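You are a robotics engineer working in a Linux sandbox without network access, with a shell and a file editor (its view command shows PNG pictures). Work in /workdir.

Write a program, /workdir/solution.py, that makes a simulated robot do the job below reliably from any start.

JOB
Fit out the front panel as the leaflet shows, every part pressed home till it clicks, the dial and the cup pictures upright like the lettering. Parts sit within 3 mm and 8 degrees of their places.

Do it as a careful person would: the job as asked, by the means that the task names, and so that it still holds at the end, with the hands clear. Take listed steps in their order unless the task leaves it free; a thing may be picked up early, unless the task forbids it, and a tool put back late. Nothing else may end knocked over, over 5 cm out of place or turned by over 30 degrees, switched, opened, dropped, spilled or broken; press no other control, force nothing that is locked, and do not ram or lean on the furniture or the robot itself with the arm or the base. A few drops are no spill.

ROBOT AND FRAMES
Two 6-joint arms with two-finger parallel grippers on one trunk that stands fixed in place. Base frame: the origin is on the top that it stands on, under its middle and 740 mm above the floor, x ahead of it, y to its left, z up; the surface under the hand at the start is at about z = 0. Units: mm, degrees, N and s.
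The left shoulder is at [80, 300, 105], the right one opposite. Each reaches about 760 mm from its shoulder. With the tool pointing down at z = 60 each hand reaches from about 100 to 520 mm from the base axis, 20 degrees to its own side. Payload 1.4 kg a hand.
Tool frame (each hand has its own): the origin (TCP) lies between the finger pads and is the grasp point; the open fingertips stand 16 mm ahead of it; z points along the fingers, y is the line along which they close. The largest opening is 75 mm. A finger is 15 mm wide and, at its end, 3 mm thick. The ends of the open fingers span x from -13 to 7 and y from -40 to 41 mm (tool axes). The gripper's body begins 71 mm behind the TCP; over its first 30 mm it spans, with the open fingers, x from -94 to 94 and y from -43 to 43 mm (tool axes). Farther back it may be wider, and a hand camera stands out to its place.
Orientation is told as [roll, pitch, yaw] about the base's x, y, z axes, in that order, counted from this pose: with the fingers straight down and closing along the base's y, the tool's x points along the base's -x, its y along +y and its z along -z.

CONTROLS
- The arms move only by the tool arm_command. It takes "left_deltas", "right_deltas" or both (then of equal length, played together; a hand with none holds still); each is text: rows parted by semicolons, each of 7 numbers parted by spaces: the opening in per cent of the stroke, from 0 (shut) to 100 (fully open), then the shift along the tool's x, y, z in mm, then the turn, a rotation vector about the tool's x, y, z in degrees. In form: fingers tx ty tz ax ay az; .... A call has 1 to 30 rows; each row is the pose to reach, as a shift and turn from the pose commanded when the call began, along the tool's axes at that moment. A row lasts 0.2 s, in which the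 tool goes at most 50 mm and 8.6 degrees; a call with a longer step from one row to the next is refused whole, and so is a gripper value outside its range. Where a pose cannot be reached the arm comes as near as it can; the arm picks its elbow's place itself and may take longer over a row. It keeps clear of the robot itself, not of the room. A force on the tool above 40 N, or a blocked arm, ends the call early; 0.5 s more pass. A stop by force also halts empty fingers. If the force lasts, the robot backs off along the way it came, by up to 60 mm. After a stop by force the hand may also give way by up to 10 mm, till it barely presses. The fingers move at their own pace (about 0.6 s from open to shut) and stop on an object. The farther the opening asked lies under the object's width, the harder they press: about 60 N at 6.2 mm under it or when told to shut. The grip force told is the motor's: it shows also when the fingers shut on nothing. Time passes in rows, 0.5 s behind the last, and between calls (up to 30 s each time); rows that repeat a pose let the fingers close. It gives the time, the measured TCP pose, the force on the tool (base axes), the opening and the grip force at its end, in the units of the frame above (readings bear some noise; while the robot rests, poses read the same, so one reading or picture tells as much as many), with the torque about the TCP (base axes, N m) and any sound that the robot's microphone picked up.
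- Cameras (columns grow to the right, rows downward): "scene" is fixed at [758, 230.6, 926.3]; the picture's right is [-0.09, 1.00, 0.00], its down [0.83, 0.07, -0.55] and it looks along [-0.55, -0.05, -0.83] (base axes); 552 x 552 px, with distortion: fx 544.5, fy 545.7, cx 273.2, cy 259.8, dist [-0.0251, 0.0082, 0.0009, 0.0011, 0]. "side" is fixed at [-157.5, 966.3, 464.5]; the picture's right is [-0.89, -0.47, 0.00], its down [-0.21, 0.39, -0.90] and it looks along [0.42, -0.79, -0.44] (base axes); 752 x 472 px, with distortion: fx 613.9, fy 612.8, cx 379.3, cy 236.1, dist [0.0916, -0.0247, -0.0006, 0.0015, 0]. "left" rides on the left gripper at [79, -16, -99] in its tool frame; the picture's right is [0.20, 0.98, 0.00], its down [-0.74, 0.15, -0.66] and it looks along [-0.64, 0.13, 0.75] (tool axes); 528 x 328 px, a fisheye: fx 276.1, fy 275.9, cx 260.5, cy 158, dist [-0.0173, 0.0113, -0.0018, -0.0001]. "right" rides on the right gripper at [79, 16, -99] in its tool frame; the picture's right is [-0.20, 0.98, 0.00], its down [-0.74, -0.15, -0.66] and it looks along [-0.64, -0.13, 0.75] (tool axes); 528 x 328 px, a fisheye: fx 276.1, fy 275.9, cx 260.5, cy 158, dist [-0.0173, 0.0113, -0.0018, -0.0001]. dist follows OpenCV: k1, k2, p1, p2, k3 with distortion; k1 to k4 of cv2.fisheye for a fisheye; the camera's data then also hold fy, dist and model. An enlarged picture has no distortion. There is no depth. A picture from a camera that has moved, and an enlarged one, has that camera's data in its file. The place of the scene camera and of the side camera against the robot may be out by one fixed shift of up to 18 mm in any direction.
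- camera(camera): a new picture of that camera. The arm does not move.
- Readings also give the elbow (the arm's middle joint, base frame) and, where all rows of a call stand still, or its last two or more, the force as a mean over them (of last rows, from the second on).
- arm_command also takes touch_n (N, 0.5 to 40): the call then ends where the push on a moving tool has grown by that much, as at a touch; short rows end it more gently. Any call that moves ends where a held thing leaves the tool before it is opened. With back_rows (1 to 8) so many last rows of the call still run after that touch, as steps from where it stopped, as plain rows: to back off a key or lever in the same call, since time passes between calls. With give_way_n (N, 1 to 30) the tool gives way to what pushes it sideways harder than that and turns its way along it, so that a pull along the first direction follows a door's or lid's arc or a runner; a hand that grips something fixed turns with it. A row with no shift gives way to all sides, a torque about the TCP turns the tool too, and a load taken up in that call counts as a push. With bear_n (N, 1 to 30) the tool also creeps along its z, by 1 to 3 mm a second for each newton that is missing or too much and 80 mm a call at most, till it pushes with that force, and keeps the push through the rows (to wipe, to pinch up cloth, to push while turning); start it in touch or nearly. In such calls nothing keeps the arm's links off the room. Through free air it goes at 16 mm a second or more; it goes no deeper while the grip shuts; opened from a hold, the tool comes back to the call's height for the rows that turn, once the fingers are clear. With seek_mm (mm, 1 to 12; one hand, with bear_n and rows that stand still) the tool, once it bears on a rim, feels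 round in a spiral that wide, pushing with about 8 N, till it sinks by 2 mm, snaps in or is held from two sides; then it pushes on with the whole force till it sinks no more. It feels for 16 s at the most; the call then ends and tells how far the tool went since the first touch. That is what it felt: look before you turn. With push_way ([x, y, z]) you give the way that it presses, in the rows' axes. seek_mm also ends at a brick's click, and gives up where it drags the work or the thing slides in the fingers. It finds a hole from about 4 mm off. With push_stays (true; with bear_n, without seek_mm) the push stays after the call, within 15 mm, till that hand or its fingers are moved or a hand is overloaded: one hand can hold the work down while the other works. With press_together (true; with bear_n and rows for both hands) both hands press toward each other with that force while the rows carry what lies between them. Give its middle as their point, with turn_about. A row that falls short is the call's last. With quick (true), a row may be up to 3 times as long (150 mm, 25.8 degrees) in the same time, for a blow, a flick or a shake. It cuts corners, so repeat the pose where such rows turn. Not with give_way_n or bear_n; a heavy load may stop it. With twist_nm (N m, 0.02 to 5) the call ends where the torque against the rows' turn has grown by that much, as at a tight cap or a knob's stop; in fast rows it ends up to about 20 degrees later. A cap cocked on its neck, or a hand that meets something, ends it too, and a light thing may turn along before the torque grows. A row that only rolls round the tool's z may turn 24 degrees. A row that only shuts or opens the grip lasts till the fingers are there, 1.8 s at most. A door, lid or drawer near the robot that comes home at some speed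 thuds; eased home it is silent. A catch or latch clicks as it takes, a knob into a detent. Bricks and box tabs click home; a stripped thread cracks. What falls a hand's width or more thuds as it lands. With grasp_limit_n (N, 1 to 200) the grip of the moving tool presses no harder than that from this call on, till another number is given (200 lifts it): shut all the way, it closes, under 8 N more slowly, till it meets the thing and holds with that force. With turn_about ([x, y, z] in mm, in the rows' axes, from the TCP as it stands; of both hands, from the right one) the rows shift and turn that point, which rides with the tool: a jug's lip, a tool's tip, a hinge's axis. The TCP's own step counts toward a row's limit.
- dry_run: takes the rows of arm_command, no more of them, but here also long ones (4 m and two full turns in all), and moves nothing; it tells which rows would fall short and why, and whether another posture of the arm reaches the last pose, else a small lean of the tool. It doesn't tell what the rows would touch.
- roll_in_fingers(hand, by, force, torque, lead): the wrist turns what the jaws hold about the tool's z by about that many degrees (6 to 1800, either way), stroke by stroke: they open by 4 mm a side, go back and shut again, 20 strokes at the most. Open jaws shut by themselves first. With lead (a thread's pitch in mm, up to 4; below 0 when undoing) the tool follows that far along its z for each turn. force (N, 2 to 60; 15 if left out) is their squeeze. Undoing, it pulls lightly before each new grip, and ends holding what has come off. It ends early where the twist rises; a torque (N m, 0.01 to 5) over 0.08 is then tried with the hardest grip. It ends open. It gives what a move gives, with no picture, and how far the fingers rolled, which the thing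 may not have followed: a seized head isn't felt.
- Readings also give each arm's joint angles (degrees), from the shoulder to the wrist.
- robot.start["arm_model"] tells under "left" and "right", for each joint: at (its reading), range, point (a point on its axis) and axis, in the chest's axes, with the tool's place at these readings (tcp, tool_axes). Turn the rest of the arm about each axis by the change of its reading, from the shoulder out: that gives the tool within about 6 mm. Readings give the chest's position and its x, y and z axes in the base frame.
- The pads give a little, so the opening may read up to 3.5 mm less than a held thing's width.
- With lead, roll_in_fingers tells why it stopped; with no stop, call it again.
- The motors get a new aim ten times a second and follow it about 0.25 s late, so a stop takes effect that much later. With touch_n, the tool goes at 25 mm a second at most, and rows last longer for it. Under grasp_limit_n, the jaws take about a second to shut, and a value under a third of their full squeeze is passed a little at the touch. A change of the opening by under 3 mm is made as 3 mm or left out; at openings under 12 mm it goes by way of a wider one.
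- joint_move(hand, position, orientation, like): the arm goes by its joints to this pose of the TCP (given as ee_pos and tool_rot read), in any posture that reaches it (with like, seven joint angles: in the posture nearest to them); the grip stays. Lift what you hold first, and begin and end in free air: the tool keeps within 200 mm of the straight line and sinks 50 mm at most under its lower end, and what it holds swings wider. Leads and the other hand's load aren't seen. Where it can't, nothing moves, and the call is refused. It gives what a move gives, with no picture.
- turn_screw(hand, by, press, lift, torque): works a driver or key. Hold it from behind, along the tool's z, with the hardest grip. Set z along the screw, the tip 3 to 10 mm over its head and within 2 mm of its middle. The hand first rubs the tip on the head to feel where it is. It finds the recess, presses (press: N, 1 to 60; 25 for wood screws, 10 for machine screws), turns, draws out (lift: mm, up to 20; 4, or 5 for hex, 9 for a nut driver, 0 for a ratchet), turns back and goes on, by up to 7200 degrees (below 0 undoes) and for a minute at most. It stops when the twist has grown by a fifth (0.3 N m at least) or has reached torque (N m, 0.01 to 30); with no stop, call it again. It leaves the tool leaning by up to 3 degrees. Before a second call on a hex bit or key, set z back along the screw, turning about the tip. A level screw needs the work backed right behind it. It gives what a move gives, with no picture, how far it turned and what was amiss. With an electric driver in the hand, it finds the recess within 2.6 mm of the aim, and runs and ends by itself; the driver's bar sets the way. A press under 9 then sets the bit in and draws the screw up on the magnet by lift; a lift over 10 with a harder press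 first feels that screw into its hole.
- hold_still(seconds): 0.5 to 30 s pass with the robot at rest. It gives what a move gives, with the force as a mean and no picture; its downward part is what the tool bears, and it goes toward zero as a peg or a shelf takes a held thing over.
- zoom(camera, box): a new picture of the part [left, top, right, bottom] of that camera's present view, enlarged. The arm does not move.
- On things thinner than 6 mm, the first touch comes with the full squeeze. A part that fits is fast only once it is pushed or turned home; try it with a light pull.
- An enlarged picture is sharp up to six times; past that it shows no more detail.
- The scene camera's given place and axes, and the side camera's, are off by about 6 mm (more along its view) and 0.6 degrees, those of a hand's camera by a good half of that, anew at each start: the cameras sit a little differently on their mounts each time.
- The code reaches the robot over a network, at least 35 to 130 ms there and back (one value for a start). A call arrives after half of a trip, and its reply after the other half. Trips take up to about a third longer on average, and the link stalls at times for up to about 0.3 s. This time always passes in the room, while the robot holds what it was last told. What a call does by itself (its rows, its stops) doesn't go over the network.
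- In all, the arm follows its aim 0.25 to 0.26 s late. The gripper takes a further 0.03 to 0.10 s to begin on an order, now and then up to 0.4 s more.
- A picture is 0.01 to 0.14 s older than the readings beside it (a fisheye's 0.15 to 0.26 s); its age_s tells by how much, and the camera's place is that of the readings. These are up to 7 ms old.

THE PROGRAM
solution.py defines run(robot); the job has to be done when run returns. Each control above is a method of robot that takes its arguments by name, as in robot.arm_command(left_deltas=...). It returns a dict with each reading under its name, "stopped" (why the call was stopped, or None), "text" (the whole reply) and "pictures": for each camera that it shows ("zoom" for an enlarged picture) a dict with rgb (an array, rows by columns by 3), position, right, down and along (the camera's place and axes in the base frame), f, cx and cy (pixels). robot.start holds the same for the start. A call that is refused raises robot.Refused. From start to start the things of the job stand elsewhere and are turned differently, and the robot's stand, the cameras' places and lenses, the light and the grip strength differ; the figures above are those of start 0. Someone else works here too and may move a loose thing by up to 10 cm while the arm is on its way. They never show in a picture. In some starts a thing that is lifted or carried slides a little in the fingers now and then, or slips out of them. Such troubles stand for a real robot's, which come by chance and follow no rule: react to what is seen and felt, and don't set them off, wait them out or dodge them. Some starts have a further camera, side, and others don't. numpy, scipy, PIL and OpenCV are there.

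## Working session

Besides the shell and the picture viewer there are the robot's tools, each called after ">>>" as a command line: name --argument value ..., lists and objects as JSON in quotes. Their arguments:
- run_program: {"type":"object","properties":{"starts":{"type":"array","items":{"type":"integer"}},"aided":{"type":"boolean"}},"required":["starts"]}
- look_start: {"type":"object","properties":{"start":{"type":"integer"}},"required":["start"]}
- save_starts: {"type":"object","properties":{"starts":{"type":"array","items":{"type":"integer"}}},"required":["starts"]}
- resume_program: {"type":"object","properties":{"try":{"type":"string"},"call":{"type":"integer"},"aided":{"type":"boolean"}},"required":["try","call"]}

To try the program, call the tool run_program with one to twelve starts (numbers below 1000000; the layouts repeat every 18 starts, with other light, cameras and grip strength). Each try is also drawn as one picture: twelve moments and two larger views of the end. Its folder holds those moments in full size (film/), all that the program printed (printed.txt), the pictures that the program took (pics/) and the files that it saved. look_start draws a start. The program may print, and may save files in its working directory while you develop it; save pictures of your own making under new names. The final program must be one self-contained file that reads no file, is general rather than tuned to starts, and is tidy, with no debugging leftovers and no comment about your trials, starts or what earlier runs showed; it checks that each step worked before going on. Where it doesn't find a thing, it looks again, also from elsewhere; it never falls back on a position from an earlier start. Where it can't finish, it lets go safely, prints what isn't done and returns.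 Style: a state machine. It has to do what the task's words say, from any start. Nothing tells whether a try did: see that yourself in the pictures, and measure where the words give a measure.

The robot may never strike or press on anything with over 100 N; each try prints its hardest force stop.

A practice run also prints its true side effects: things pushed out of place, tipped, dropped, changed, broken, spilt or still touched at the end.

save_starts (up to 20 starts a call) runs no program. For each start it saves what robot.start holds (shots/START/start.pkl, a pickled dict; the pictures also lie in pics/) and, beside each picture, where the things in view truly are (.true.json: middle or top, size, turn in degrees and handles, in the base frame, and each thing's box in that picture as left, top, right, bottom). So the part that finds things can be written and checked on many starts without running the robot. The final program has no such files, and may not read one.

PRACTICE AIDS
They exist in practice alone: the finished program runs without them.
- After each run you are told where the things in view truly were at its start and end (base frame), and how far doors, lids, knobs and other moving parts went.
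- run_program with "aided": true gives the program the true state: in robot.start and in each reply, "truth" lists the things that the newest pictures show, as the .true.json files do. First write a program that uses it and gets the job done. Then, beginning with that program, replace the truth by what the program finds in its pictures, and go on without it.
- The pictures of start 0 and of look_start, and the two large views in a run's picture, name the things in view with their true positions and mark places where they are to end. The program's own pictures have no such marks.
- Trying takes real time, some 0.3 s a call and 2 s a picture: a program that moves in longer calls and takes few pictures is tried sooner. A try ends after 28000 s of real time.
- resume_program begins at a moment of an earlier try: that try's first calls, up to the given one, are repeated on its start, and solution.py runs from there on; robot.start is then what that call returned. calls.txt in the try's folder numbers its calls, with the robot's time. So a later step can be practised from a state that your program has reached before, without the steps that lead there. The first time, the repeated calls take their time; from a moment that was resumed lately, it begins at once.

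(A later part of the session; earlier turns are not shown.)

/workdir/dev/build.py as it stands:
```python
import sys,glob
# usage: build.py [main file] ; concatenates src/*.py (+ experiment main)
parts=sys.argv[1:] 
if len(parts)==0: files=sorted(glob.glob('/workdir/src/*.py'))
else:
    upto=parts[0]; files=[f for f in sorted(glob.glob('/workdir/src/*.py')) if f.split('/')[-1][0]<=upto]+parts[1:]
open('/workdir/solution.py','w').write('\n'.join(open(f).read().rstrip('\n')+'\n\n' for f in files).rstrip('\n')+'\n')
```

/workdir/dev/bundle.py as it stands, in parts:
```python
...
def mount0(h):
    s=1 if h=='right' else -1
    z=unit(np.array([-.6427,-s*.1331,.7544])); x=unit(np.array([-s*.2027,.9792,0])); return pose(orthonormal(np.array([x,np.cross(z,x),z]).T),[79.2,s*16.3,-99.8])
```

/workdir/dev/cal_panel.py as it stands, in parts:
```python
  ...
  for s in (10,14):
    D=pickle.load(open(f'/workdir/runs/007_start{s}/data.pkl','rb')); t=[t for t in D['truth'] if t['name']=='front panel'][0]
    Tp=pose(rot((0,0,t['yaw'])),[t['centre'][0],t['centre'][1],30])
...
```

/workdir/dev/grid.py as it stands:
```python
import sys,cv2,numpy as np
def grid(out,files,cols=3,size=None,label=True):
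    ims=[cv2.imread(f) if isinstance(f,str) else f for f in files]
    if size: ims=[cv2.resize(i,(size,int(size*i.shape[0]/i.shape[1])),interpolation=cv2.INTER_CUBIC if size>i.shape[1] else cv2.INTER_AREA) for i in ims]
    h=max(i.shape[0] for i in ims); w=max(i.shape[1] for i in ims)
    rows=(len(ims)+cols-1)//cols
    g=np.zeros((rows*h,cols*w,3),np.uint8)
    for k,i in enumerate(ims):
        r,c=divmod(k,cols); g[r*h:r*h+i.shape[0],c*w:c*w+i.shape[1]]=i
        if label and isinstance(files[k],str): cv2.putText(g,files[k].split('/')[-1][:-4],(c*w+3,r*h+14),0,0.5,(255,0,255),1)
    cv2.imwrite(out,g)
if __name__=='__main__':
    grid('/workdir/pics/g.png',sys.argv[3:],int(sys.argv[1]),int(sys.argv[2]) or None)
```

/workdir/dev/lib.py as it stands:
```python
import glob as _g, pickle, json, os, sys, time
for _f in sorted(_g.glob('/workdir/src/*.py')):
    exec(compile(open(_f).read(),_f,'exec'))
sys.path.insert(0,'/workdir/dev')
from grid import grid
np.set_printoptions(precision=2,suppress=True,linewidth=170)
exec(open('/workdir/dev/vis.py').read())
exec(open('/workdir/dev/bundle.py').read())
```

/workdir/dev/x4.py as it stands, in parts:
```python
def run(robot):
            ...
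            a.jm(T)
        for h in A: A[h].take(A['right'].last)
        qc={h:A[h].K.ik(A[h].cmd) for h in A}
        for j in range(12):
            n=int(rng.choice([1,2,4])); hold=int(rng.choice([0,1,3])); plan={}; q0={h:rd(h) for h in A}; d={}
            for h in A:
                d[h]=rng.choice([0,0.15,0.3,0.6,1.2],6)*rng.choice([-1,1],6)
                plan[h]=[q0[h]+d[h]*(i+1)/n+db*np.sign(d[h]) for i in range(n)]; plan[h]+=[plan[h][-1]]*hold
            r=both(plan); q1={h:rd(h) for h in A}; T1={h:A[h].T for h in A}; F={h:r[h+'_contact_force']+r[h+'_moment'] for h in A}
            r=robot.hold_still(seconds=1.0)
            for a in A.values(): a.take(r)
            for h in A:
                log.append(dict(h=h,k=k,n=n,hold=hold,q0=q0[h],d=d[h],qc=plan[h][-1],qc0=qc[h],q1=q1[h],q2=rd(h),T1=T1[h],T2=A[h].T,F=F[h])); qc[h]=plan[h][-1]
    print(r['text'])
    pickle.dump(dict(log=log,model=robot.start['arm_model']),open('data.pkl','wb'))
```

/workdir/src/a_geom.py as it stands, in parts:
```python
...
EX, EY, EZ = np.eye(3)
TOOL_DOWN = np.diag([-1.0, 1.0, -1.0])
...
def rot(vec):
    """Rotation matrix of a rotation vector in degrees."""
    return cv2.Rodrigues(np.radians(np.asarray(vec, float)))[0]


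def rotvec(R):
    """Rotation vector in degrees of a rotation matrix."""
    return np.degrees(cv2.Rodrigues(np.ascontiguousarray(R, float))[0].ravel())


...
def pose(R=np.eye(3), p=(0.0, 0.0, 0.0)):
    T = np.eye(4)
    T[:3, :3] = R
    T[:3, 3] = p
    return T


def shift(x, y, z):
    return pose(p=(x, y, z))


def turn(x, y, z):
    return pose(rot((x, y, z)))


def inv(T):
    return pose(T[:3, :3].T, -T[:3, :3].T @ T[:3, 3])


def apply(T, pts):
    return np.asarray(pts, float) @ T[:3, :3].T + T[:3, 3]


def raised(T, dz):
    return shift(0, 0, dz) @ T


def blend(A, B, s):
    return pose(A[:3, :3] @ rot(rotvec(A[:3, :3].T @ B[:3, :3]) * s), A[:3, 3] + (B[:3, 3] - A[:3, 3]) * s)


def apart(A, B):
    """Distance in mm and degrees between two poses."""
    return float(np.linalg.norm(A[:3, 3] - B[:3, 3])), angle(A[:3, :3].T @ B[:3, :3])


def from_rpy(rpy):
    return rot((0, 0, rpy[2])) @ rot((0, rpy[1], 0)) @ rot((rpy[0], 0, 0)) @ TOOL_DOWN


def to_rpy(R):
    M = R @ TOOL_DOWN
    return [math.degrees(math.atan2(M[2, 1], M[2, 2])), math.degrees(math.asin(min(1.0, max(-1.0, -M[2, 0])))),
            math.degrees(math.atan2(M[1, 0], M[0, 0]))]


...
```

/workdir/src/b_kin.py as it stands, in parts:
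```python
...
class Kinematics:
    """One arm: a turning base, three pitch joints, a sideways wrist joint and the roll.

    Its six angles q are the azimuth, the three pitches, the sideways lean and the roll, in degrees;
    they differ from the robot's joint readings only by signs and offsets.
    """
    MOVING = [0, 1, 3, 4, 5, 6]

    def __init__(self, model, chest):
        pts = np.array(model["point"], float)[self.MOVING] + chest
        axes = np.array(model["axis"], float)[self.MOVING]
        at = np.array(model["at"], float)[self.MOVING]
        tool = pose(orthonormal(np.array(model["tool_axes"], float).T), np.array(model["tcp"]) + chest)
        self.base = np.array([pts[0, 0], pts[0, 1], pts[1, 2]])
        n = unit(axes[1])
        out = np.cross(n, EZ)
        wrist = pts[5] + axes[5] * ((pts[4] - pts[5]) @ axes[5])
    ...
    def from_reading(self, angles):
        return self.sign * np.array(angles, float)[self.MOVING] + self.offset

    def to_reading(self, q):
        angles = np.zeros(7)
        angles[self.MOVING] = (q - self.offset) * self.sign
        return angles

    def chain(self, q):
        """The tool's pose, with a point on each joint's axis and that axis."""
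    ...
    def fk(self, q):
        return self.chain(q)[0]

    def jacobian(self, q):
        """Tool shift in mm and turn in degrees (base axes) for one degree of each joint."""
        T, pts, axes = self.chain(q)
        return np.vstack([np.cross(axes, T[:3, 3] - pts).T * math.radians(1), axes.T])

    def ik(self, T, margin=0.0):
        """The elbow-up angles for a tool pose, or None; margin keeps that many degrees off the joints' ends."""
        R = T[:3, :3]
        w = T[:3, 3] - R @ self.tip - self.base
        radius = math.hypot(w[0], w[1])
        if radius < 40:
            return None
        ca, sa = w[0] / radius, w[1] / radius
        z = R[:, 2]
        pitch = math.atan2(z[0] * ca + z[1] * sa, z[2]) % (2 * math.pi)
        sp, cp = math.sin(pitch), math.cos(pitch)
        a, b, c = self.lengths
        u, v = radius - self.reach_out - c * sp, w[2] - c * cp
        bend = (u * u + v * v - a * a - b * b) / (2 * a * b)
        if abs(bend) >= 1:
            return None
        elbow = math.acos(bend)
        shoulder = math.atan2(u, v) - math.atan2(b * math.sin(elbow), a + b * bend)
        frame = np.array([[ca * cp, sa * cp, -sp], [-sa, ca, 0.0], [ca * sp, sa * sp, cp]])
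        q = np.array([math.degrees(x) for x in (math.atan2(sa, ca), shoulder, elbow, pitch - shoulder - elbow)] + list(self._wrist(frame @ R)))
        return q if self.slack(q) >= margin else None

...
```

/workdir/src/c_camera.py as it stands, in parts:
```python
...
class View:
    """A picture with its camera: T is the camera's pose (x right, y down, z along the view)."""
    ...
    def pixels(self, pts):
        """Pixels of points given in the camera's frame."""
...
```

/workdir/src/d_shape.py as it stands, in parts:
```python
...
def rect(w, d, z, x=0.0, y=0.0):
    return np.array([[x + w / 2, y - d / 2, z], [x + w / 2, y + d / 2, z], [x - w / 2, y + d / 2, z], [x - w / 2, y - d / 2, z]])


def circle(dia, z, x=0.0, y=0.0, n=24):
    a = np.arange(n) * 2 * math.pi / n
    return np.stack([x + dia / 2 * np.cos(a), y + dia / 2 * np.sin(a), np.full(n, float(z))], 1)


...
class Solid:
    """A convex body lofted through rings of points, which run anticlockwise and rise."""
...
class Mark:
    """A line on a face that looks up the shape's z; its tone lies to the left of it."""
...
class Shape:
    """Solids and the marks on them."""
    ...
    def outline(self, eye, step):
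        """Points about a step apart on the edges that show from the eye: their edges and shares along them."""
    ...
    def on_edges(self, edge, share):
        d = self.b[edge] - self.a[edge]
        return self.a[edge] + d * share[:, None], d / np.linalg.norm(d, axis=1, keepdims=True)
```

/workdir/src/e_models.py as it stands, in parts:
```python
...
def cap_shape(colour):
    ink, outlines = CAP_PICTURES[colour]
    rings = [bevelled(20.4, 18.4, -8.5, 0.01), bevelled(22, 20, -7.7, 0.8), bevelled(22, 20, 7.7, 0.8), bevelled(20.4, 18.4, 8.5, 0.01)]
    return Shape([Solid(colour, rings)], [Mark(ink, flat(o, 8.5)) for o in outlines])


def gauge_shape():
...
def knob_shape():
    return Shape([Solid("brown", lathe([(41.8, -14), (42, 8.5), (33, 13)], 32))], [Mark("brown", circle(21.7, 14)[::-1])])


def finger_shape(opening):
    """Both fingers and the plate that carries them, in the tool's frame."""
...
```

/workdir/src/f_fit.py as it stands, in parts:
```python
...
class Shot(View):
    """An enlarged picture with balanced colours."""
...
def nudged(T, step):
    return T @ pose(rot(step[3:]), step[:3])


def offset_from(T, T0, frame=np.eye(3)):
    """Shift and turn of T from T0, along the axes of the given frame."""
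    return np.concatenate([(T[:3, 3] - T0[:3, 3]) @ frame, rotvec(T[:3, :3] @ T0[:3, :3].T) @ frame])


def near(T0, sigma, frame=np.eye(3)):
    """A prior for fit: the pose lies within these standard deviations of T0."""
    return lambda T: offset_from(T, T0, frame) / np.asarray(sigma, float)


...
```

```bash
cd /workdir && cat >> src/e_models.py <<'E'


PANEL_TOP = 30.0
SOCKET_X = [-67.0, -36.0, -5.0, 26.0, 57.0]


def panel_shape():
    """The bare panel: the origin is the middle of its top, x runs along the lettering."""
    solids = [Solid("steel", [rect(439.8, 109.1, z) for z in (-PANEL_TOP, 0)], outlined=False),
              Solid("black", [rect(164, 35.7, z, -5) for z in (0, 6.7)], opaque=False)]
    solids += [Solid("black", [rect(8, 21, z, -82.5 + 31 * k) for z in (0, 6.7)], outlined=False) for k in range(6)]
    marks = [Mark("steel", rect(439.8, 109.1, 0)), Mark("steel", circle(49.1, 0, -125)[::-1], near_side=True),
             Mark("steel", rect(24.1, 32.45, 0, 141.8)[::-1], near_side=True)]
    marks += [Mark("gold", circle(6.1, 0.1, x, n=12)) for x in SOCKET_X]
    for side in (-1, 1):
        marks.append(Mark("steel", circle(14.8, 0, 100, 22 * side, 16)[::-1], near_side=True))
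        solids += [Solid("gold", [circle(22.5, z, 190 * side, n=6) for z in (0, 5.3)]),
                   Solid("steel", [circle(7, z, 190 * side, n=8) for z in (5.3, 24)], outlined=False),
                   Solid("black", [rect(164, 7.35, z, -5, 14.2 * side) for z in (0, 6.7)], outlined=False)]
    return Shape(solids, marks)


PANEL = panel_shape()
E
python3 - <<'E'
p='/workdir/src/b_kin.py'; s=open(p).read()
i=s.index('    def ik(self'); 
s=s[:i]+'''    def loads(self, q):
        """The torque in N m that the arm's own weight puts on each joint."""
        T, pts, axes = self.chain(q)
        centres = np.array([pts[0], (pts[1] + pts[2]) / 2, (pts[2] + pts[3]) / 2, (pts[3] + pts[4]) / 2, pts[4], apply(T, (-40, 0, -105))])
        arms = ((centres[None] - pts[:, None]) * np.triu(np.tile(self.MASSES, (6, 1)))[..., None]).sum(1)
        return (axes * np.cross(arms, -0.00981 * EZ)).sum(1)

    def ik(self, T):
        """The elbow-up angles for one tool pose or a stack of them; nan where the arm is too short."""
        R = T[..., :3, :3]
        w = T[..., :3, 3] - R @ self.tip - self.base
        radius, azimuth = np.hypot(w[..., 0], w[..., 1]), np.arctan2(w[..., 1], w[..., 0])
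        ca, sa = np.cos(azimuth)[..., None], np.sin(azimuth)[..., None]
        out, across, up = ca * R[..., 0, :] + sa * R[..., 1, :], ca * R[..., 1, :] - sa * R[..., 0, :], R[..., 2, :]
        pitch = np.arctan2(out[..., 2], up[..., 2]) % (2 * math.pi)
        sp, cp = np.sin(pitch), np.cos(pitch)
        a, b, c = self.lengths
        u, v = radius - self.reach_out - c * sp, w[..., 2] - c * cp
        bend = (u * u + v * v - a * a - b * b) / (2 * a * b)
        elbow = np.arccos(np.where((np.abs(bend) < 1) & (radius > 40), bend, np.nan))
        shoulder = np.arctan2(u, v) - np.arctan2(b * np.sin(elbow), a + b * bend)
        lean = np.arctan2(-across[..., 2], out[..., 2] * sp + up[..., 2] * cp)
        roll = np.arctan2(up[..., 1] * sp - out[..., 1] * cp, out[..., 0] * cp - up[..., 0] * sp)
        return np.degrees(np.stack([azimuth, shoulder, elbow, pitch - shoulder - elbow, lean, roll], -1))

    def slack(self, q):
        """Degrees to the nearest end of a joint, the stretched elbow included; below 0 out of reach."""
        room = np.minimum(np.minimum(q - self.low, self.high - q).min(-1), (q[..., 2] - 12) / 2)
        return np.nan_to_num(room, nan=-99.0)
'''
s=s.replace('''    MOVING = [0, 1, 3, 4, 5, 6]
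''','''    MOVING = [0, 1, 3, 4, 5, 6]
    MASSES = [0.0, 1.47, 0.98, 0.87, 0.0, 0.9]
''')
open(p,'w').write(s)
E
cat > /tmp/a.py <<'E'
exec(open('/workdir/dev/lib.py').read())
obs=pickle.load(open('/tmp/panel_obs3.pkl','rb'))
for s in (10,14):
  D=pickle.load(open(f'/workdir/runs/007_start{s}/data.pkl','rb'))
  for h in ('left','right'):
    K=Kinematics(D['model'][h],np.array([0,0,105.])); O=[o for o in obs if o['start']==s and o['o']['h']==h and o['sup']>0.6]
    o=[o for o in D['out'] if o['name']=='fingers' and o['h']==h][0]; sh=Shot(o['pic']); M=mount0(h); M[:3,:3]=(inv(o['T'])@sh.T)[:3,:3]
    pr=lambda T,M=M:offset_from(inv(T),M)/np.array([4,4,4,.35,.35,.35])
    f=max((Fit([sh],finger_shape(75),inv(shift(*np.random.normal(0,2.5,3))@M),pr,(30,20,12,8,5,3),1.5) for k in range(8)),key=lambda f:f.support); M=inv(f.T)
    print(s,h,len(O),'mount',M[:3,3],round(f.support,2))
    qs=[K.ik(o['o']['T']) for o in O]; taus=[K.loads(q) for q in qs]
    assert max(apart(K.fk(q),o['o']['T'])[0] for q,o in zip(qs,O))<.01
    for mode,n in (('os',6),('os',99),('osf',6),('osf',99),('osfp',6),('osfp',99)):
      def res(x,full=False):
        out=[];raw=[]
        for o,q,tau in list(zip(O,qs,taus))[:99 if full else n]:
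            qt=q+x[:6]+(x[6:12]+[0,.03,.15,.7,1.1,1.6])*tau+('p' in mode)*(x[21:27]+[0,0,0,0,0,.5])*np.tanh(tau/0.05)
            C=nudged(K.fk(qt),x[12:18]*('f' in mode))@M; Tp=nudged(o['Tp'],np.array([x[18],x[19],0,0,0,x[20]]))
            Tm=inv(C)@Tp; D_=inv(o['T'])@Tm; d=np.concatenate([D_[:3,3],rotvec(D_[:3,:3])])
            tip=apply(inv(o['T'])@inv(M),[0,0,0]); raw.append(np.concatenate([apply(D_,tip)-tip,d[3:]]))
            A=np.eye(6); A[:3,3:]=np.array([[0,-tip[2],tip[1]],[tip[2],0,-tip[0]],[-tip[1],tip[0],0]])*math.radians(1)
            cov=o['cov']+A@np.diag([.7,.7,.7,.25,.25,.25])**2@A.T
            out.append(np.linalg.solve(np.linalg.cholesky(cov),d))
        if full: return np.array(raw)
        return np.concatenate(out+[x/np.array([3]*6+[.1,.1,.15,.6,.8,1.5]+[1]*3+[.4]*3+[.4,.4,.4]+[.01,.01,.01,.3,.3,.5])])
      r=optimize.least_squares(res,np.zeros(27),loss='soft_l1',f_scale=2); x=r.x
      print('  ',mode,n,'mad',np.median(np.abs(res(x,True)),0)*1.48,*(['off',x[:6],'sag',x[6:12],'fl',x[12:18],'play',x[24:]] if n>6 and mode=='osfp' else []))
E
python3 /tmp/a.py
```

```text
10 left 20 mount [ 74.92 -11.96 -91.4 ] 0.9
   os 6 mad [2.   1.08 0.81 0.26 0.42 0.31]
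   os 99 mad [1.5  0.84 0.68 0.29 0.4  0.19]
   osf 6 mad [2.61 0.98 0.92 0.21 0.28 0.28]
   osf 99 mad [1.54 1.25 0.68 0.14 0.32 0.25]
   osfp 6 mad [2.21 0.88 0.97 0.26 0.32 0.23]
   osfp 99 mad [1.49 1.27 0.67 0.12 0.35 0.24] off [ 0.6   1.72 -1.65  1.68 -3.38 -2.19] sag [ 0.   -0.07  0.14  0.15  0.32  0.06] fl [-0.24 -0.56  0.19 -0.21  0.24  0.03] play [ 0.06 -0.06  0.12]
10 right 21 mount [ 80.39  15.05 -97.9 ] 0.92
   os 6 mad [0.91 0.92 0.34 0.52 0.43 0.21]
   os 99 mad [0.72 1.18 0.41 0.38 0.31 0.24]
   osf 6 mad [0.66 1.03 0.35 0.41 0.27 0.22]
   osf 99 mad [0.77 1.07 0.39 0.2  0.24 0.26]
   osfp 6 mad [0.7  1.1  0.38 0.4  0.29 0.25]
   osfp 99 mad [0.78 1.24 0.43 0.22 0.2  0.21] off [-1.18  0.41 -0.33  0.68 -0.08  0.95] sag [ 0.   -0.01  0.   -0.41 -0.31  0.01] fl [-0.52  0.33  0.29  0.24  0.17 -0.02] play [0.17 0.04 0.02]
14 left 22 mount [  79.95  -12.08 -102.3 ] 0.91
   os 6 mad [1.04 1.24 0.48 0.36 0.27 0.34]
   os 99 mad [0.78 0.98 0.48 0.3  0.22 0.25]
   osf 6 mad [1.16 0.68 0.42 0.18 0.22 0.36]
   osf 99 mad [0.77 1.01 0.44 0.15 0.17 0.24]
   osfp 6 mad [0.85 1.   0.4  0.15 0.29 0.38]
   osfp 99 mad [0.69 1.08 0.47 0.17 0.2  0.21] off [ 1.42  0.28 -0.1   1.33 -0.32 -1.79] sag [-0.   -0.01 -0.01 -0.06 -0.34  0.13] fl [-0.45 -0.63  1.04 -0.14  0.21  0.04] play [0.1  0.08 0.31]
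14 right 21 mount [  82.92   16.48 -101.99] 0.93
   os 6 mad [1.29 1.19 0.5  0.45 0.32 0.34]
   os 99 mad [0.97 1.4  0.68 0.43 0.31 0.38]
   osf 6 mad [1.24 1.11 0.93 0.33 0.28 0.33]
   osf 99 mad [1.24 1.08 0.73 0.28 0.19 0.37]
   osfp 6 mad [1.05 1.08 0.86 0.29 0.2  0.25]
   osfp 99 mad [1.09 1.32 0.65 0.27 0.21 0.28] off [ 0.72 -0.23 -0.08 -1.13  1.63 -0.32] sag [-0.    0.04  0.04 -0.39 -0.23  0.04] fl [-0.52  0.27 -0.12  0.26 -0.06 -0.04] play [0.14 0.01 0.08]
```

```bash
cd /workdir && cat > src/g_arm.py <<'E'
# --------------------------------------------------------------------------- moving an arm
OPEN = 75.0


class Arm:
    """An arm with its hand and camera. Poses are true ones, angles q are in terms of the motors' readings."""
    SAG = np.array([0.0, 0.03, 0.15, 0.5, 1.0, 1.7])
    FRICTION = np.array([0.42, 0.35, 0.35, 0.66, 0.66, 0.62])
    FRICTION_PER_LOAD = np.array([0.0, 0.075, 0.085, 0.0, 0.0, 0.0])
    FRICTION_MIDDLE = np.array([0.0, -0.05, -0.22, -0.06, 0.0, 0.0])

    def __init__(self, robot, hand):
        self.robot, self.hand, self.side = robot, hand, 1 if hand == "left" else -1
        self.kin = Kinematics(robot.start["arm_model"][hand], np.array(robot.start["chest position"], float))
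        self.errors = np.concatenate([np.zeros(6), self.SAG])
        self.opening, self.gain = OPEN, None
        self.take(robot.start)
        self.aim = self.kin.fk(self.q)
        self.fisheye = View(robot.start["pictures"][hand])
        self.mount = pose((inv(self.aim) @ self.fisheye.T)[:3, :3], (79.2, -16.3 * self.side, -99.8))

    def take(self, reply):
        self.reply = reply
        self.q = self.kin.ik(pose(from_rpy(reply[self.hand + "_tool_rot"]), reply[self.hand + "_ee_pos"]))
        if np.isnan(self.q).any():
            self.q = self.kin.from_reading(reply[self.hand + "_joint angles"])
        self.width = float(reply[self.hand + "_grip_width"])
        return reply

    def true_angles(self, q, errors=None):
        errors = self.errors if errors is None else errors
        return q + errors[:6] + errors[6:] * self.kin.loads(q)

    def tool(self, q=None, errors=None):
        return self.kin.fk(self.true_angles(self.q if q is None else q, errors))

    def angles_for(self, T):
        q = self.kin.ik(T)
        return q if np.isnan(q).any() else 2 * q - self.true_angles(2 * q - self.true_angles(q)) + (q - self.true_angles(q))

    def lead(self, q, way):
        """The aim that brings the joints to q against their friction, when they move this way."""
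        friction = self.FRICTION + self.FRICTION_PER_LOAD * np.abs(self.kin.loads(q))
        return np.clip(q + self.FRICTION_MIDDLE + friction * way, self.kin.low + 0.2, self.kin.high - 0.2)

    def command(self, aims, **options):
        """One call whose rows are these aims of the tool, with the present opening."""
        rows = []
        for aim in aims:
            step = inv(self.aim) @ aim
            rows.append(" ".join(f"{v:.3f}" for v in (self.opening / OPEN * 100, *step[:3, 3], *rotvec(step[:3, :3]))))
        self.take(self.robot.arm_command(**{self.hand + "_deltas": "; ".join(rows)}, **options))
        self.aim = aims[-1]
        if self.reply["stopped"] or "bear_n" in options:
            self.aim = self.kin.fk(self.lead(self.q, 0))
        return not self.reply["stopped"]

    def follow(self, path, step=40.0, **options):
        """Goes through these angles in rows of at most step mm, and tells whether nothing stopped it."""
        aims, q = [self.aim], self.q
        for goal in path:
            way = np.sign(goal - q) * (np.abs(goal - q) > 0.1)
            fine = np.linspace(q, goal, 2 + int(np.abs(goal - q).max() * 20 / step))[1:]
            for target in (self.kin.fk(self.lead(x, way)) for x in fine):
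                mm, degrees = apart(aims[-1], target)
                n, start = int(max(mm / 48, degrees / 8.3)) + 1, aims[-1]
                aims += [blend(start, target, (k + 1) / n) for k in range(n)]
            q = goal
        rows = [self.aim]
        for aim, following in zip(aims[1:], aims[2:]):
            mm, degrees = apart(rows[-1], following)
            if mm > step or degrees > 8.3 * min(1.0, step / 25):
                rows.append(aim)
        rows = rows[1:] + [aims[-1], aims[-1], self.kin.fk(self.lead(q, 0))]
        size = math.ceil(len(rows) / math.ceil(len(rows) / 21))
        return all(self.command(rows[k:k + size], **options) for k in range(0, len(rows), size))

    def line(self, T, step=15.0, **options):
        start = self.tool()
        mm, degrees = apart(start, T)
        n = int(max(mm / 25, degrees / 10)) + 1
        path = np.array([self.angles_for(blend(start, T, (k + 1) / n)) for k in range(n)])
        return not np.isnan(path).any() and self.follow(path, step, **options)

    def settle(self, T, point, tolerance, tries=5):
        """Brings a point of the tool to where it lies at pose T, with as few joints as will do, since each slips unevenly."""
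        weights = np.array([1.0, 1.0, 0.7, 0.6, 0.6, 0.8])
        for _ in range(tries):
            here = self.tool() @ shift(*point)
            miss = offset_from(T @ shift(*point), here) * weights
            if np.linalg.norm(miss) < tolerance:
                break
            J = self.kin.jacobian(self.true_angles(self.q))
            J[:3] += np.cross(J[3:].T, here[:3, :3] @ point).T * math.radians(1)
            J *= weights[:, None]
            best = (np.inf, None)
            for subset in range(1, 64):
                moved = np.array([subset >> k & 1 for k in range(6)], bool)
                dq = np.zeros(6)
                dq[moved] = np.linalg.lstsq(J[:, moved], miss, rcond=None)[0]
                best = min(best, (np.sum((J @ dq - miss) ** 2) + np.sum((0.15 * J[:, moved]) ** 2), dq), key=lambda x: x[0])
            if best[0] > np.sum(miss ** 2) * 1.5:
                break
            way = np.sign(best[1])
            ramp = [self.lead(self.q + best[1] * s, way * (0.6 + 0.4 * s)) for s in (0.0, 0.3, 0.6, 0.85, 1.0, 1.0)]
            if not self.command([self.kin.fk(q) for q in ramp + [self.lead(self.q + best[1], 0)]]):
                break
        return offset_from(T @ shift(*point), self.tool() @ shift(*point))

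    def anchor(self):
        """In free air: makes the aim, which contact leaves uncertain, known again."""
        self.aim = self.kin.fk(self.lead(self.q, 0))
        self.take(self.robot.joint_move(hand=self.hand, position=self.aim[:3, 3].tolist(), orientation=to_rpy(self.aim[:3, :3]),
                                        like=self.kin.to_reading(self.q).tolist()))

    def grip(self, opening, **options):
        self.opening = opening
        self.command([self.aim] * 3, **options)

    def zoom(self, box):
        shot = Shot(self.robot.zoom(camera=self.hand, box=[int(round(v)) for v in box])["pictures"]["zoom"], self.gain)
        self.gain, shot.arm, shot.q, shot.width, shot.T = shot.gain, self, self.q, self.width, self.tool() @ self.mount
        return shot

    def look(self, point, size):
        """An enlarged picture of a field about size mm wide around a point."""
        at = apply(inv(self.tool() @ self.mount), point)
        half = min(max(size / 2 * self.fisheye.f[0] / np.linalg.norm(at), 35), self.fisheye.h / 2)
        u, v = np.clip(self.fisheye.pixels(at), half, [self.fisheye.w - half, self.fisheye.h - half])
        return self.zoom((u - half, v - half, u + half, v + half))

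    def find_fingers(self):
        """Refines where the camera sits on the hand, from a picture of the open fingers."""
        shot, fingers, given = self.zoom((130, 68, 390, 328)), finger_shape(self.width), self.mount

        def prior(T):
            return offset_from(inv(T), given) / np.array([4, 4, 4, 0.35, 0.35, 0.35])
        starts = [np.zeros(3), *(5 * np.eye(3)), *(-5 * np.eye(3))]
        fit = max((Fit([shot], fingers, inv(shift(*s) @ given), prior, (30, 20, 12, 8, 5, 3), 1.5) for s in starts), key=lambda f: f.support)
        if fit.support > 0.5:
            self.mount = inv(fit.T)
        return fit.support > 0.5


class Calibration:
    """A Kalman filter for the panel's place and both arms' joint offsets and sag, fed by sightings of the panel."""

    def __init__(self, arms, x, y, yaw):
        self.arms, self.place = arms, np.array([x, y, yaw], float)
        self.cov = np.diag(np.array(([2.5] * 6 + [0.01, 0.08, 0.1, 0.5, 0.6, 1.0]) * 2 + [30, 30, 6]) ** 2)

    def panel(self, place=None):
        x, y, yaw = self.place if place is None else place
        return pose(rot((0, 0, yaw)), (x, y, PANEL_TOP))

    def loosen(self, mm):
        self.cov[-3:, -3:] += np.diag([mm, mm, mm / 4]) ** 2

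    def update(self, shot, fit):
        """Takes in a sighting, unless it is too far from what is known."""
        arm = shot.arm
        index = np.r_[12 * self.arms.index(arm) + np.arange(12), 24:27]

        def miss(x):
            D = inv(fit.T) @ inv(arm.tool(shot.q, x[:12]) @ arm.mount) @ self.panel(x[12:])
            return np.concatenate([D[:3, 3], rotvec(D[:3, :3])])
        lever = np.eye(6)
        lever[:3, 3:] = np.cross(inv(arm.mount @ fit.T)[:3, 3], np.eye(3)).T * math.radians(1)
        noise = fit.cov + lever @ np.diag([1.0, 1.0, 1.0, 0.35, 0.35, 0.35]) ** 2 @ lever.T
        x = x0 = np.concatenate([arm.errors, self.place])
        for _ in range(3):
            H = np.zeros((6, 27))
            H[:, index] = np.array([(miss(x + 0.01 * e) - miss(x)) / 0.01 for e in np.eye(15)]).T
            innovation, spread = H[:, index] @ (x - x0) - miss(x), H @ self.cov @ H.T + noise
            gain = self.cov @ H.T @ np.linalg.inv(spread)
            change = gain @ innovation
            x = x0 + change[index]
        self.surprise = float(innovation @ np.linalg.solve(spread, innovation))
        if self.surprise > 45:
            return False
        for k, each in enumerate(self.arms):
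            each.errors = each.errors + change[12 * k:12 * k + 12]
        self.place, self.cov = self.place + change[24:], self.cov - gain @ H @ self.cov
        return True
E
python3 - <<'E'
p='/workdir/src/g_arm.py'; s=open(p).read()
s=s.replace('''        q = self.kin.ik(T)
        return q if np.isnan(q).any() else 2 * q - self.true_angles(2 * q - self.true_angles(q)) + (q - self.true_angles(q))
''','''        q = wanted = self.kin.ik(T)
        for _ in range(0 if np.isnan(q).any() else 2):
            q = q + wanted - self.true_angles(q)
        return q
''')
open(p,'w').write(s)
E
cat > dev/x5.py <<'E'
import pickle
np.set_printoptions(precision=1,suppress=True,linewidth=170)
exec(open('/workdir/dev/vis.py').read()) if False else None
LOG=[]
def snap(shot,items,txt=''):
    im=shot.rgb[:,:,::-1].copy()
    for shape,T in items:
        e,s=shape.outline(inv(T)[:3,3],1.2); P=apply(T,shape.on_edges(e,s)[0]); P=P[P[:,2]>10]
        for u in shot.pixels(P):
            if abs(u).max()<3000: cv2.circle(im,(int(u[0]*16),int(u[1]*16)),9,(255,0,255),-1,cv2.LINE_AA,4)
    cv2.putText(im,txt,(3,16),0,.55,(0,0,0),3); cv2.putText(im,txt,(3,16),0,.55,(0,255,255),1)
    cv2.imwrite(f'v{len(LOG):03d}.png',im); LOG.append(txt)
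def goto(a,T):
    q=a.angles_for(T); up=a.angles_for(raised(a.tool(),max(0,110-a.tool()[2,3]))); up2=a.angles_for(raised(T,max(0,110-T[2,3])))
    return a.follow([x for x in (up,up2,q) if not np.isnan(x).any()])
def see_panel(a,cal,p,size=170,wide=False,screens=(),txt=None):
    shot=a.look(p,size); T0=inv(shot.T)@cal.panel(); rng=np.random.default_rng(0)
    sc=[(finger_shape(a.width),inv(a.mount),1.0)]+[(s,inv(a.mount)@G,1.0) for s,G in screens]
    pr=lambda T:offset_from(inv(T),inv(T0))/np.array([20,20,20,5,5,5.])
    starts=[T0]+([pose(rot(rng.normal(0,2,3)),rng.normal(0,5,3))@T0 for k in range(15)] if wide else [])
    f=max((Fit([shot],PANEL,T,pr,(30,20,12,8,5,3) if wide else (14,8,5,3),3.0,sc) for T in starts),key=lambda f:f.support*f.count)
    ok=f.support>.5 and cal.update(shot,f)
    print('panel',round(f.support,2),f.count,ok,round(getattr(cal,'surprise',0),1),cal.place)
    return shot,f
def setup(robot):
    truth={}
    for t in robot.start['truth']: truth[t['name']+('2' if t['name'] in truth else '')]=t
    arms=[Arm(robot,h) for h in ('left','right')]; t=truth['front panel']; cal=Calibration(arms,t['centre'][0],t['centre'][1],t['yaw'])
    for a in arms:
        a.anchor(); a.follow([np.array([a.side*70,-10,88,95,0,0.])]); print(a.find_fingers(),a.mount[:3,3])
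    rng=np.random.default_rng(2)
    for a in arms:
        n=0
        while n<4:
            p=apply(cal.panel(),[rng.uniform(-150,150),rng.uniform(-10,10),0]); R=rot((0,0,rng.uniform(-180,180)))@TOOL_DOWN@rot((rng.uniform(-15,15),rng.uniform(-30,10),0))
            T=pose(R,p+[0,0,80])@shift(20,0,0); q=a.angles_for(T)
            if a.kin.slack(q)<5 or (T@a.mount)[2,3]<150: continue
            goto(a,T); see_panel(a,cal,apply(a.tool()@a.mount,[0,-25,150]),170,True); n+=1
        a.follow([np.array([a.q[0],-10,88,95,0,0.]),np.array([a.side*70,-10,88,95,0,0.])])
    return truth,arms,cal
def fit_part(a,shape,W,sig,n=20,size=90):
    shot=a.look(W[:3,3],size); T0=inv(shot.T)@W; rng=np.random.default_rng(0); sc=[(finger_shape(a.width),inv(a.mount),.7)]
    fr=shot.T[:3,:3].T
    f=max((Fit([shot],shape,pose(p=fr@(rng.normal(0,1,3)*sig[:3]*.6*(k>0)))@T0,near(T0,sig,fr),(20,10,5,3),1.0,sc) for k in range(n)),key=lambda f:f.support)
    return shot,f,shot.T@f.T
def say(a,txt):
    r=a.reply; print(txt,'t',r['t'],'F',r[a.hand+'_contact_force'],'w',a.width,'stopped',r['stopped'],'|',' '.join(l for l in r['text'].split('\n') if not l.startswith(('left_','right_','chest','t:')))[:400])
def pick_place(robot,arms,cal,shape,W,seat,grips,w,half,style,off=(0,0)):
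    best=None
    for a in arms:
        for G in grips:
            s=min(a.kin.slack(a.angles_for(W@G)),a.kin.slack(a.angles_for(seat@G)),a.kin.slack(a.angles_for(raised(W@G,50))))
            if best is None or s>best[0]: best=(s,a,G)
    s,a,G=best
    if s<3: print('no grasp'); return
    a.opening=min(75,w+22); goto(a,raised(W@G,45))
    shot,f,W=fit_part(a,shape,W,np.array([3,3,2,1,1,4.])); print('part',round(f.support,2),W[:3,3])
    a.line(W@G); print('settle',a.settle(W@G,np.array([0,0,10.]),1.2))
    a.grip(0); say(a,'grip'); G=inv(W)@a.tool(); a.line(raised(a.tool(),50))
    shot,f,W2=fit_part(a,shape,a.tool()@inv(G),np.array([2,2,2,3,3,3.])); G2=inv(W2)@a.tool(); print('inhand',round(f.support,2),offset_from(inv(G2),inv(G))); G=G2
    snap(shot,[(shape,f.T)],'inhand')
    foot=apply(inv(G),[0,0,-half])
    goto(a,raised(seat,style['hover']+15)@G)
    for k in range(2):
        goal=shift(*(seat[:3,:3]@[off[0],off[1],0]))@raised(seat,style['hover'])@G
        if k==0: a.line(goal)
        else: goal=a.tool()@inv(a.mount@f.T)@inv(np.eye(4)) if False else a.tool()@a.mount@f.T@inv(cal0)@goal
        print('settle',a.settle(goal,foot,0.9))
        cal0=cal.panel() if k==0 else cal0
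        shot,f=see_panel(a,cal,seat[:3,3],170,False,[(shape,inv(G))])
        rel=inv(inv(cal0)@seat)@inv(f.T)@inv(a.mount)@inv(G); print('  rel',apply(rel,[0,0,-half])+[0,0,half],rotvec(rel[:3,:3]))
    snap(shot,[(PANEL,f.T),(shape,inv(a.mount)@inv(G))],'hover')
    z0=a.tool()[:3,3].copy()
    def state(txt):
        say(a,txt); print('    moved',a.tool()[:3,3]-z0)
    down=(a.aim[:3,:3].T@(a.kin.fk(a.q)[:3,:3]@a.tool()[:3,:3].T)@-EZ).tolist()
    if style['mode']=='line':
        a.line(raised(a.tool(),-style['hover']-2),3.0,touch_n=8); state('line')
    for force in style['forces']:
        a.command([a.aim]*style.get('rows',8),bear_n=force,push_way=down,**({'seek_mm':5} if style['mode']=='seek' else {})); state(f'bear{force}')
    shot,f=see_panel(a,cal,seat[:3,3],170,False,[(shape,inv(G))]); snap(shot,[(PANEL,f.T)],'pressed')
    a.grip(min(75,w+12)); state('open'); a.command([raised(a.aim,z) for z in (5,15,30,45,45)]); state('up'); a.anchor()
    shot,f,W=fit_part(a,shape,seat,np.array([2,2,4,3,3,3.]),30); snap(shot,[(shape,f.T)],'after'); rel=inv(seat)@W; print('final',round(f.support,2),rel[:3,3],rotvec(rel[:3,:3]))
    a.follow([a.angles_for(raised(a.tool(),30)),np.array([a.q[0],-10,88,95,0,0.]),np.array([a.side*70,-10,88,95,0,0.])])
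def run(robot):
    truth,arms,cal=setup(robot)
    Wof=lambda n:pose(rot((0,0,truth[n]['yaw'])),truth[n]['centre'])
    styles=[dict(mode='line',hover=11,forces=[5,15,28]),dict(mode='bear',hover=11,forces=[5,15,28]),dict(mode='seek',hover=11,forces=[28]),dict(mode='seek',hover=11,forces=[28]),dict(mode='line',hover=11,forces=[28])]
    offs=[(0,0),(0,0),(0,0),(3,2),(2,0)]
    for k,c in enumerate(('white','yellow','green','blue','red')):
        print('==',c); grips=[pose(rot((0,0,y))@TOOL_DOWN@rot((0,t,0)),[0,0,4])@shift(-1,0,-11) for y in (0,180) for t in (0,15,-15)]
        pick_place(robot,arms,cal,cap_shape(c),Wof(c+' button cap'),cal.panel()@shift(SOCKET_X[k],0,8.5),grips,20,8.5,styles[k],offs[k])
    print('== gauge'); grips=[pose(rot((0,0,y))@TOOL_DOWN,[0,0,11])@shift(-1,0,-11) for y in range(0,360,30)]
    pick_place(robot,arms,cal,gauge_shape(),Wof('panel gauge'),cal.panel()@shift(-125,0,-4.6),grips,54,17.5,dict(mode='line',hover=27,forces=[5,15,28]))
    for n,x in (('walnut knob',-190),('walnut knob2',190)):
        print('==',n); grips=[pose(rot((0,0,y))@TOOL_DOWN,[0,0,2])@shift(-1,0,-9) for y in range(0,360,30)]
        pick_place(robot,arms,cal,knob_shape(),Wof(n),cal.panel()@shift(x,0,19.3)@turn(0,0,truth[n]['yaw']-cal.place[2]),grips,42,14,dict(mode='line',hover=24,forces=[5,15,28]))
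E
python3 dev/build.py g dev/x5.py && python3 -c "import solution"
```

```text
(no output)
```

>>> run_program --starts '[14]' --aided true

```text
start 14: the program crashed; ended at 362 s after 189 calls; force stops 0; side effects: none; picture: runs/009_start14/film.png
truly, at the start (base frame, mm): front panel middle [217.0, -26.0, 27.0], turned -84.0 degrees; white button cap middle [501.0, 164.0, 9.0], turned -25.0 degrees; yellow button cap middle [270.0, 258.0, 9.0], turned 171.0 degrees; green button cap middle [438.0, 219.0, 17.0], turned 20.0 degrees; blue button cap middle [394.0, 163.0, 17.0], turned -66.0 degrees; red button cap middle [374.0, 275.0, 17.0], turned 85.0 degrees; panel gauge middle [366.0, -133.0, 26.0], turned 159.0 degrees; green pilot lens middle [479.0, -214.0, 8.0], turned -6.0 degrees; orange pilot lens middle [502.0, -140.0, 8.0], turned 29.0 degrees; mains rocker middle [500.0, -287.0, 13.0], turned -50.0 degrees; walnut knob middle [211.0, 325.0, 14.0], turned -163.0 degrees; walnut knob middle [197.0, -372.0, 14.0], turned 109.0 degrees; kitting board middle [405.0, 155.0, 4.0], turned -90.0 degrees; kitting board middle [381.0, -124.0, 15.0], turned -82.0 degrees; brass union nut middle [584.0, -563.0, 12.0], turned 131.0 degrees; parts bin middle [640.0, -530.0, 30.0], turned -90.0 degrees
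truly, at the end (base frame, mm): front panel middle [217.0, -26.0, 27.0], turned -84.0 degrees; white button cap middle [209.0, 42.0, 46.0], turned -84.0 degrees; yellow button cap middle [270.0, 258.0, 9.0], turned 171.0 degrees; green button cap middle [216.0, -22.0, 43.0], turned -85.0 degrees; blue button cap middle [219.0, -52.0, 45.0], turned -84.0 degrees; red button cap middle [224.0, -87.0, 46.0], turned -84.0 degrees; panel gauge middle [203.0, 98.0, 29.0], turned -89.0 degrees; green pilot lens middle [479.0, -214.0, 8.0], turned -6.0 degrees; orange pilot lens middle [502.0, -140.0, 8.0], turned 29.0 degrees; mains rocker middle [500.0, -287.0, 13.0], turned -50.0 degrees; walnut knob middle [211.0, 325.0, 14.0], turned -163.0 degrees; walnut knob middle [197.0, -372.0, 14.0], turned 109.0 degrees; kitting board middle [405.0, 155.0, 4.0], turned -90.0 degrees
ight joints allow a turn about the tool's z of: [90.0, -150.0]
    moved [ -1.3   1.4 -19.5]
bear15 t 328.0 F [2.0, 5.1, 14.4] w 52.8 stopped None | right joints allow a turn about the tool's z of: [80.0, -150.0]
    moved [ -2.1   1.2 -20.2]
bear28 t 330.2 F [1.8, 2.8, 24.4] w 52.8 stopped None | right joints allow a turn about the tool's z of: [80.0, -150.0]
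    moved [ -3.5   1.  -21. ]
panel 0.9 198 True 9.9 [215.8 -28.6 -83.2]
open t 331.7 F [0.8, 1.1, 23.5] w 65.6 stopped None | right joints allow a turn about the tool's z of: [80.0, -150.0]
    moved [ -5.3   4.4 -19.5]
up t 333.3 F [-3.1, -6.6, 3.3] w 65.6 stopped None | right joints allow a turn about the tool's z of: [80.0, -150.0]
    moved [ -4.4   5.1 -18. ]
final 0.7 [-0.4 -0.4  0.5] [-2.2 -0.7 -1.1]
== walnut knob
part 0.15 [209.9 330.   13.7]
settle [ 34.5   7.  -38.4   1.7  -8.6  -0.1]
grip t 354.4 F [2.8, 0.0, 2.0] w 0.0 stopped None | left joints allow a turn about the tool's z of: [0.0, -130.0]
inhand 0.14 [-0.3  1.3 -0.1 -0.8 -0.2 -0.1]
Traceback (most recent call last):
  File "solution.py", line 890, in run
    pick_place(robot,arms,cal,knob_shape(),Wof(n),cal.panel()@shift(x,0,19.3)@turn(0,0,truth[n]['yaw']-cal.place[2]),grips,42,14,dict(mode='line',hover=24,forces=[5,15,28]))
    ~~~~~~~~~~^^^^^^^^^^^^^^^^^^^^^^^^^^^^^^^^^^^^^^^^^^^^^^^^^^^^^^^^^^^^^^^^^^^^^^^^^^^^^^^^^^^^^^^^^^^^^^^^^^^^^^^^^^^^^^^^^^^^^^^^^^^^^^^^^^^^^^^^^^^^^^^^^^^^^^^^^^^^^^^
  File "solution.py", line 861, in pick_place
    print('settle',a.settle(goal,foot,0.9))
                   ~~~~~~~~^^^^^^^^^^^^^^^
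  File "solution.py", line 713, in settle
    if not self.command([self.kin.fk(q) for q in ramp + [self.lead(self.q + best[1], 0)]]):
           ~~~~~~~~~~~~^^^^^^^^^^^^^^^^^^^^^^^^^^^^^^^^^^^^^^^^^^^^^^^^^^^^^^^^^^^^^^^^^^^
  File "solution.py", line 659, in command
    self.take(self.robot.arm_command(**{self.hand + "_deltas": "; ".join(rows)}, **options))
              ~~~~~~~~~~~~~~~~~~~~~~^^^^^^^^^^^^^^^^^^^^^^^^^^^^^^^^^^^^^^^^^^^^^^^^^^^^^^^
Refused: row 1 steps farther than a row can; nothing moved
```

```bash
cd /workdir; cut -c1-260 runs/009_start14/printed.txt | sed 's/| [a-z]* joints allow a turn about the tool.s z of: \[[^]]*\]/|/' | head -120; python3 dev/grid.py 5 400 runs/009_start14/v0*.png
```

```text
True [  79.8  -11.9 -102.2]
True [  82.8   16.3 -101.9]
panel 0.92 351 True 0.3 [213.8 -29.4 -85.4]
panel 0.96 392 True 4.8 [212.4 -29.2 -84.2]
panel 0.96 357 True 2.2 [211.7 -28.8 -83.8]
panel 0.93 433 True 1.1 [211.3 -28.  -83.7]
panel 0.8 304 True 1.2 [216.4 -26.  -82.8]
panel 0.95 205 True 2.3 [215.7 -27.  -83. ]
panel 0.99 377 True 3.7 [215.9 -27.3 -82.9]
panel 0.96 283 True 2.4 [215.6 -27.5 -83. ]
== white
part 0.08 [502.  167.6   9.1]
settle [ 0.2  0.5 -1.2 -0.2  0.4  0.2]
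grip t 82.7 F [2.7, -0.6, 0.9] w 18.6 stopped None |
inhand 0.19 [-0.2  0.4  0.5 -0.6  0.4  0.4]
settle [-0.5  1.4 -3.   0.2  0.5 -0.2]
panel 0.93 255 True 3.6 [215.2 -27.9 -82.9]
  rel [ 2.5  2.3 14.3] [ 0.4 -0.4  0.4]
settle [-2.2  1.3 -3.   0.1  0.1 -0.2]
panel 0.93 252 True 1.4 [215.1 -28.1 -82.9]
  rel [ 1.6  1.7 14.2] [ 0.2 -0.1  0.2]
line t 111.3 F [-1.9, 1.8, -0.3] w 18.6 stopped stopped in row 5 (left hand): the force on the tool changed by as much as was asked; the commanded pose now lies on the row's line, as far along as the tool got | left joints allow a turn about the tool's z of: [
    moved [ 0.7  0.3 -0. ]
bear5 t 113.5 F [0.1, -1.5, 8.8] w 18.6 stopped None |
    moved [ 1.2  0.  -0.5]
bear15 t 115.6 F [-0.7, -1.3, 14.2] w 18.6 stopped None |
    moved [ 0.8 -2.4 -3.2]
bear28 t 117.8 F [-2.8, 3.7, 26.7] w 18.6 stopped None |
    moved [  1.3 -10.5 -16.6]
panel 0.9 245 True 20.1 [216.  -29.  -83.1]
open t 119.3 F [-1.7, 5.0, 24.2] w 31.7 stopped None |
    moved [  5.1 -14.  -16.6]
up t 120.9 F [-1.9, 4.1, -2.3] w 31.7 stopped None |
    moved [  3.8  -5.5 -12.7]
final 0.48 [0.6 0.6 4.8] [ 0.3  0.5 -0.5]
== yellow
no grasp
== green
part 0.05 [437.9 219.8  17.1]
settle [-0.5  0.5 -0.7  0.4 -0.2  0.3]
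grip t 138.0 F [-0.2, -0.2, 0.2] w 18.9 stopped None |
inhand 0.33 [ 1.5 -0.6  1.2 -1.1  0.3 -0.6]
settle [-1.  -0.4 -1.9 -0.3 -0.1 -0. ]
panel 0.91 239 True 0.4 [216.  -29.  -83.1]
  rel [-0.5  1.5 12.7] [-0.1  0.5  0.1]
settle [-1.4 -0.5 -1.5 -0.4 -0.1 -0.1]
panel 0.9 241 True 0.5 [216.1 -29.  -83.1]
  rel [-0.3  1.6 12.7] [-0.1  0.4  0.1]
bear28 t 170.6 F [-1.4, -1.4, 0.7] w 18.6 stopped stopped in row 8 (left hand): it sank and bears again, or is held from two sides; the commanded pose is now the measured one | the left tool went 
    moved [-1.  -2.3 -7.3]
panel 0.92 237 True 0.1 [216.  -28.9 -83.1]
open t 172.1 F [0.1, -1.0, 0.8] w 31.7 stopped None |
    moved [-1.1 -2.3 -7. ]
up t 173.7 F [-0.5, 1.5, -4.0] w 31.7 stopped None |
    moved [-1.9 -0.1 24.2]
final 0.77 [-0.1  0.3  1. ] [ 0.4 -0.2 -1.1]
== blue
part 0.34 [392.1 162.9  16.1]
settle [ 0.3  0.4 -0.4 -0.  -0.1 -0. ]
grip t 191.0 F [2.4, -0.9, 1.0] w 18.6 stopped None |
inhand 0.35 [ 1.2 -0.4  1.4 -0.3  0.4  0.2]
settle [ 0.4  0.6 -1.3 -0.2  0.2  0.2]
panel 0.9 234 True 0.6 [216.2 -28.8 -83.2]
  rel [ 3.3  2.  12.7] [ 0.2  0.3 -0.1]
settle [ 0.1  0.  -0.2 -0.6  0.   0.2]
panel 0.93 231 True 0.3 [216.2 -28.8 -83.2]
  rel [ 3.   1.9 10.8] [ 0.1  0.6 -0.1]
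bear28 t 228.0 F [-0.2, -4.7, 10.3] w 18.6 stopped None | the left tool went since the first touch: [-0.5, -0.5, 0.2]
    moved [ 0.8 -1.6 -0.4]
panel 0.9 237 True 2.1 [216.4 -28.8 -83.2]
open t 229.6 F [0.1, 0.3, 4.7] w 31.7 stopped None |
    moved [ -3.5  10.  -10.4]
up t 231.2 F [-1.9, 4.9, -2.2] w 31.7 stopped None |
    moved [-6.9 19.9 20.7]
final 0.45 [-0.8  1.2  2.7] [-0.2 -1.   1. ]
== red
part 0.52 [367.6 277.2  16.1]
settle [ 0.7  0.4 -1.1  0.1 -0.2  0.4]
grip t 245.7 F [2.8, -0.4, 1.4] w 18.6 stopped None |
inhand 0.46 [-0.6 -0.1  0.7 -0.3 -0.5  0.5]
settle [ 0.6 -0.5 -0.1 -0.2 -0.  -0.2]
panel 0.9 216 True 0.5 [216.4 -28.7 -83.2]
  rel [ 1.2 -0.4 11.5] [-0.1  0.3  0.3]
settle [-0.1  0.  -0.7 -0.1  0.   0. ]
panel 0.89 217 True 0.4 [216.4 -28.6 -83.2]
  rel [ 2.2  0.1 11.7] [0.  0.1 0. ]
line t 260.7 F [-1.5, 3.5, -2.0] w 18.6 stopped stopped in row 6 (left hand): the force on the tool changed by as much as was asked; the commanded pose now lies on the row's line, as far along as the tool got | left joints allow a turn about the tool's z of: [
    moved [ 0.8  0.  -1.1]
bear28 t 263.0 F [-0.2, 1.5, 19.2] w 18.6 stopped None |
    moved [ 0.8 -1.5 -3.7]
panel 0.88 222 True 5.3 [216.2 -28.3 -83.1]
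open t 265.0 F [0.7, -0.5, 0.0] w 31.7 stopped None | left hand out of reach, approached as far as the arm can: row 1 (row 1: the arm can't take that pose from this posture; short by 0.0 mm and 3.0 degrees) left joints allow a turn about the tool's z of: [100.
    moved [ 1.2 -1.8 -1.2]
up t 266.6 F [-2.1, 4.8, -1.5] w 31.7 stopped None |
    moved [ 0.8 -2.1 -1.3]
final 0.43 [0.9 0.5 3.4] [ 0.1 -0.5  0.8]
== gauge
part 0.7 [ 365.2 -134.2   19.4]
settle [-1.   2.4  0.7 -1.1 -0.5 -0.1]
grip t 291.9 F [-1.0, 0.2, 0.3] w 52.8 stopped None |
inhand 0.72 [-0.7  0.   0.3  0.1  0.9 -0.7]
settle [-1.1  1.1  6.5 -0.8 -1.4  0.4]
panel 0.9 208 True 2.9 [216.  -28.3 -83.2]
  rel [ 0.7 -0.4 20.4] [-1.   0.6 -0.2]
settle [-0.7 -0.1  6.7 -0.9 -1.2  0.2]
panel 0.9 209 True 3.3 [215.8 -28.3 -83.2]
  rel [ 0.7  0.  20.5] [-1.1  0.8 -0.1]
line t 323.6 F [-1.3, -2.3, 0.2] w 52.8 stopped stopped in row 12 (right hand): the force on the tool changed by as much as was asked; the commanded pose now lies on the row's line, as far along as the tool got | right joints allow a turn about the tool's z of
    moved [ -1.2   1.3 -19.2]
bear5 t 325.8 F [1.8, 6.0, 6.8] w 52.8 stopped None |
    moved [ -1.3   1.4 -19.5]
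bear15 t 328.0 F [2.0, 5.1, 14.4] w 52.8 stopped None |
    moved [ -2.1   1.2 -20.2]
bear28 t 330.2 F [1.8, 2.8, 24.4] w 52.8 stopped None |
    moved [ -3.5   1.  -21. ]
panel 0.9 198 True 9.9 [215.8 -28.6 -83.2]
open t 331.7 F [0.8, 1.1, 23.5] w 65.6 stopped None |
    moved [ -5.3   4.4 -19.5]
up t 333.3 F [-3.1, -6.6, 3.3] w 65.6 stopped None |
    moved [ -4.4   5.1 -18. ]
```

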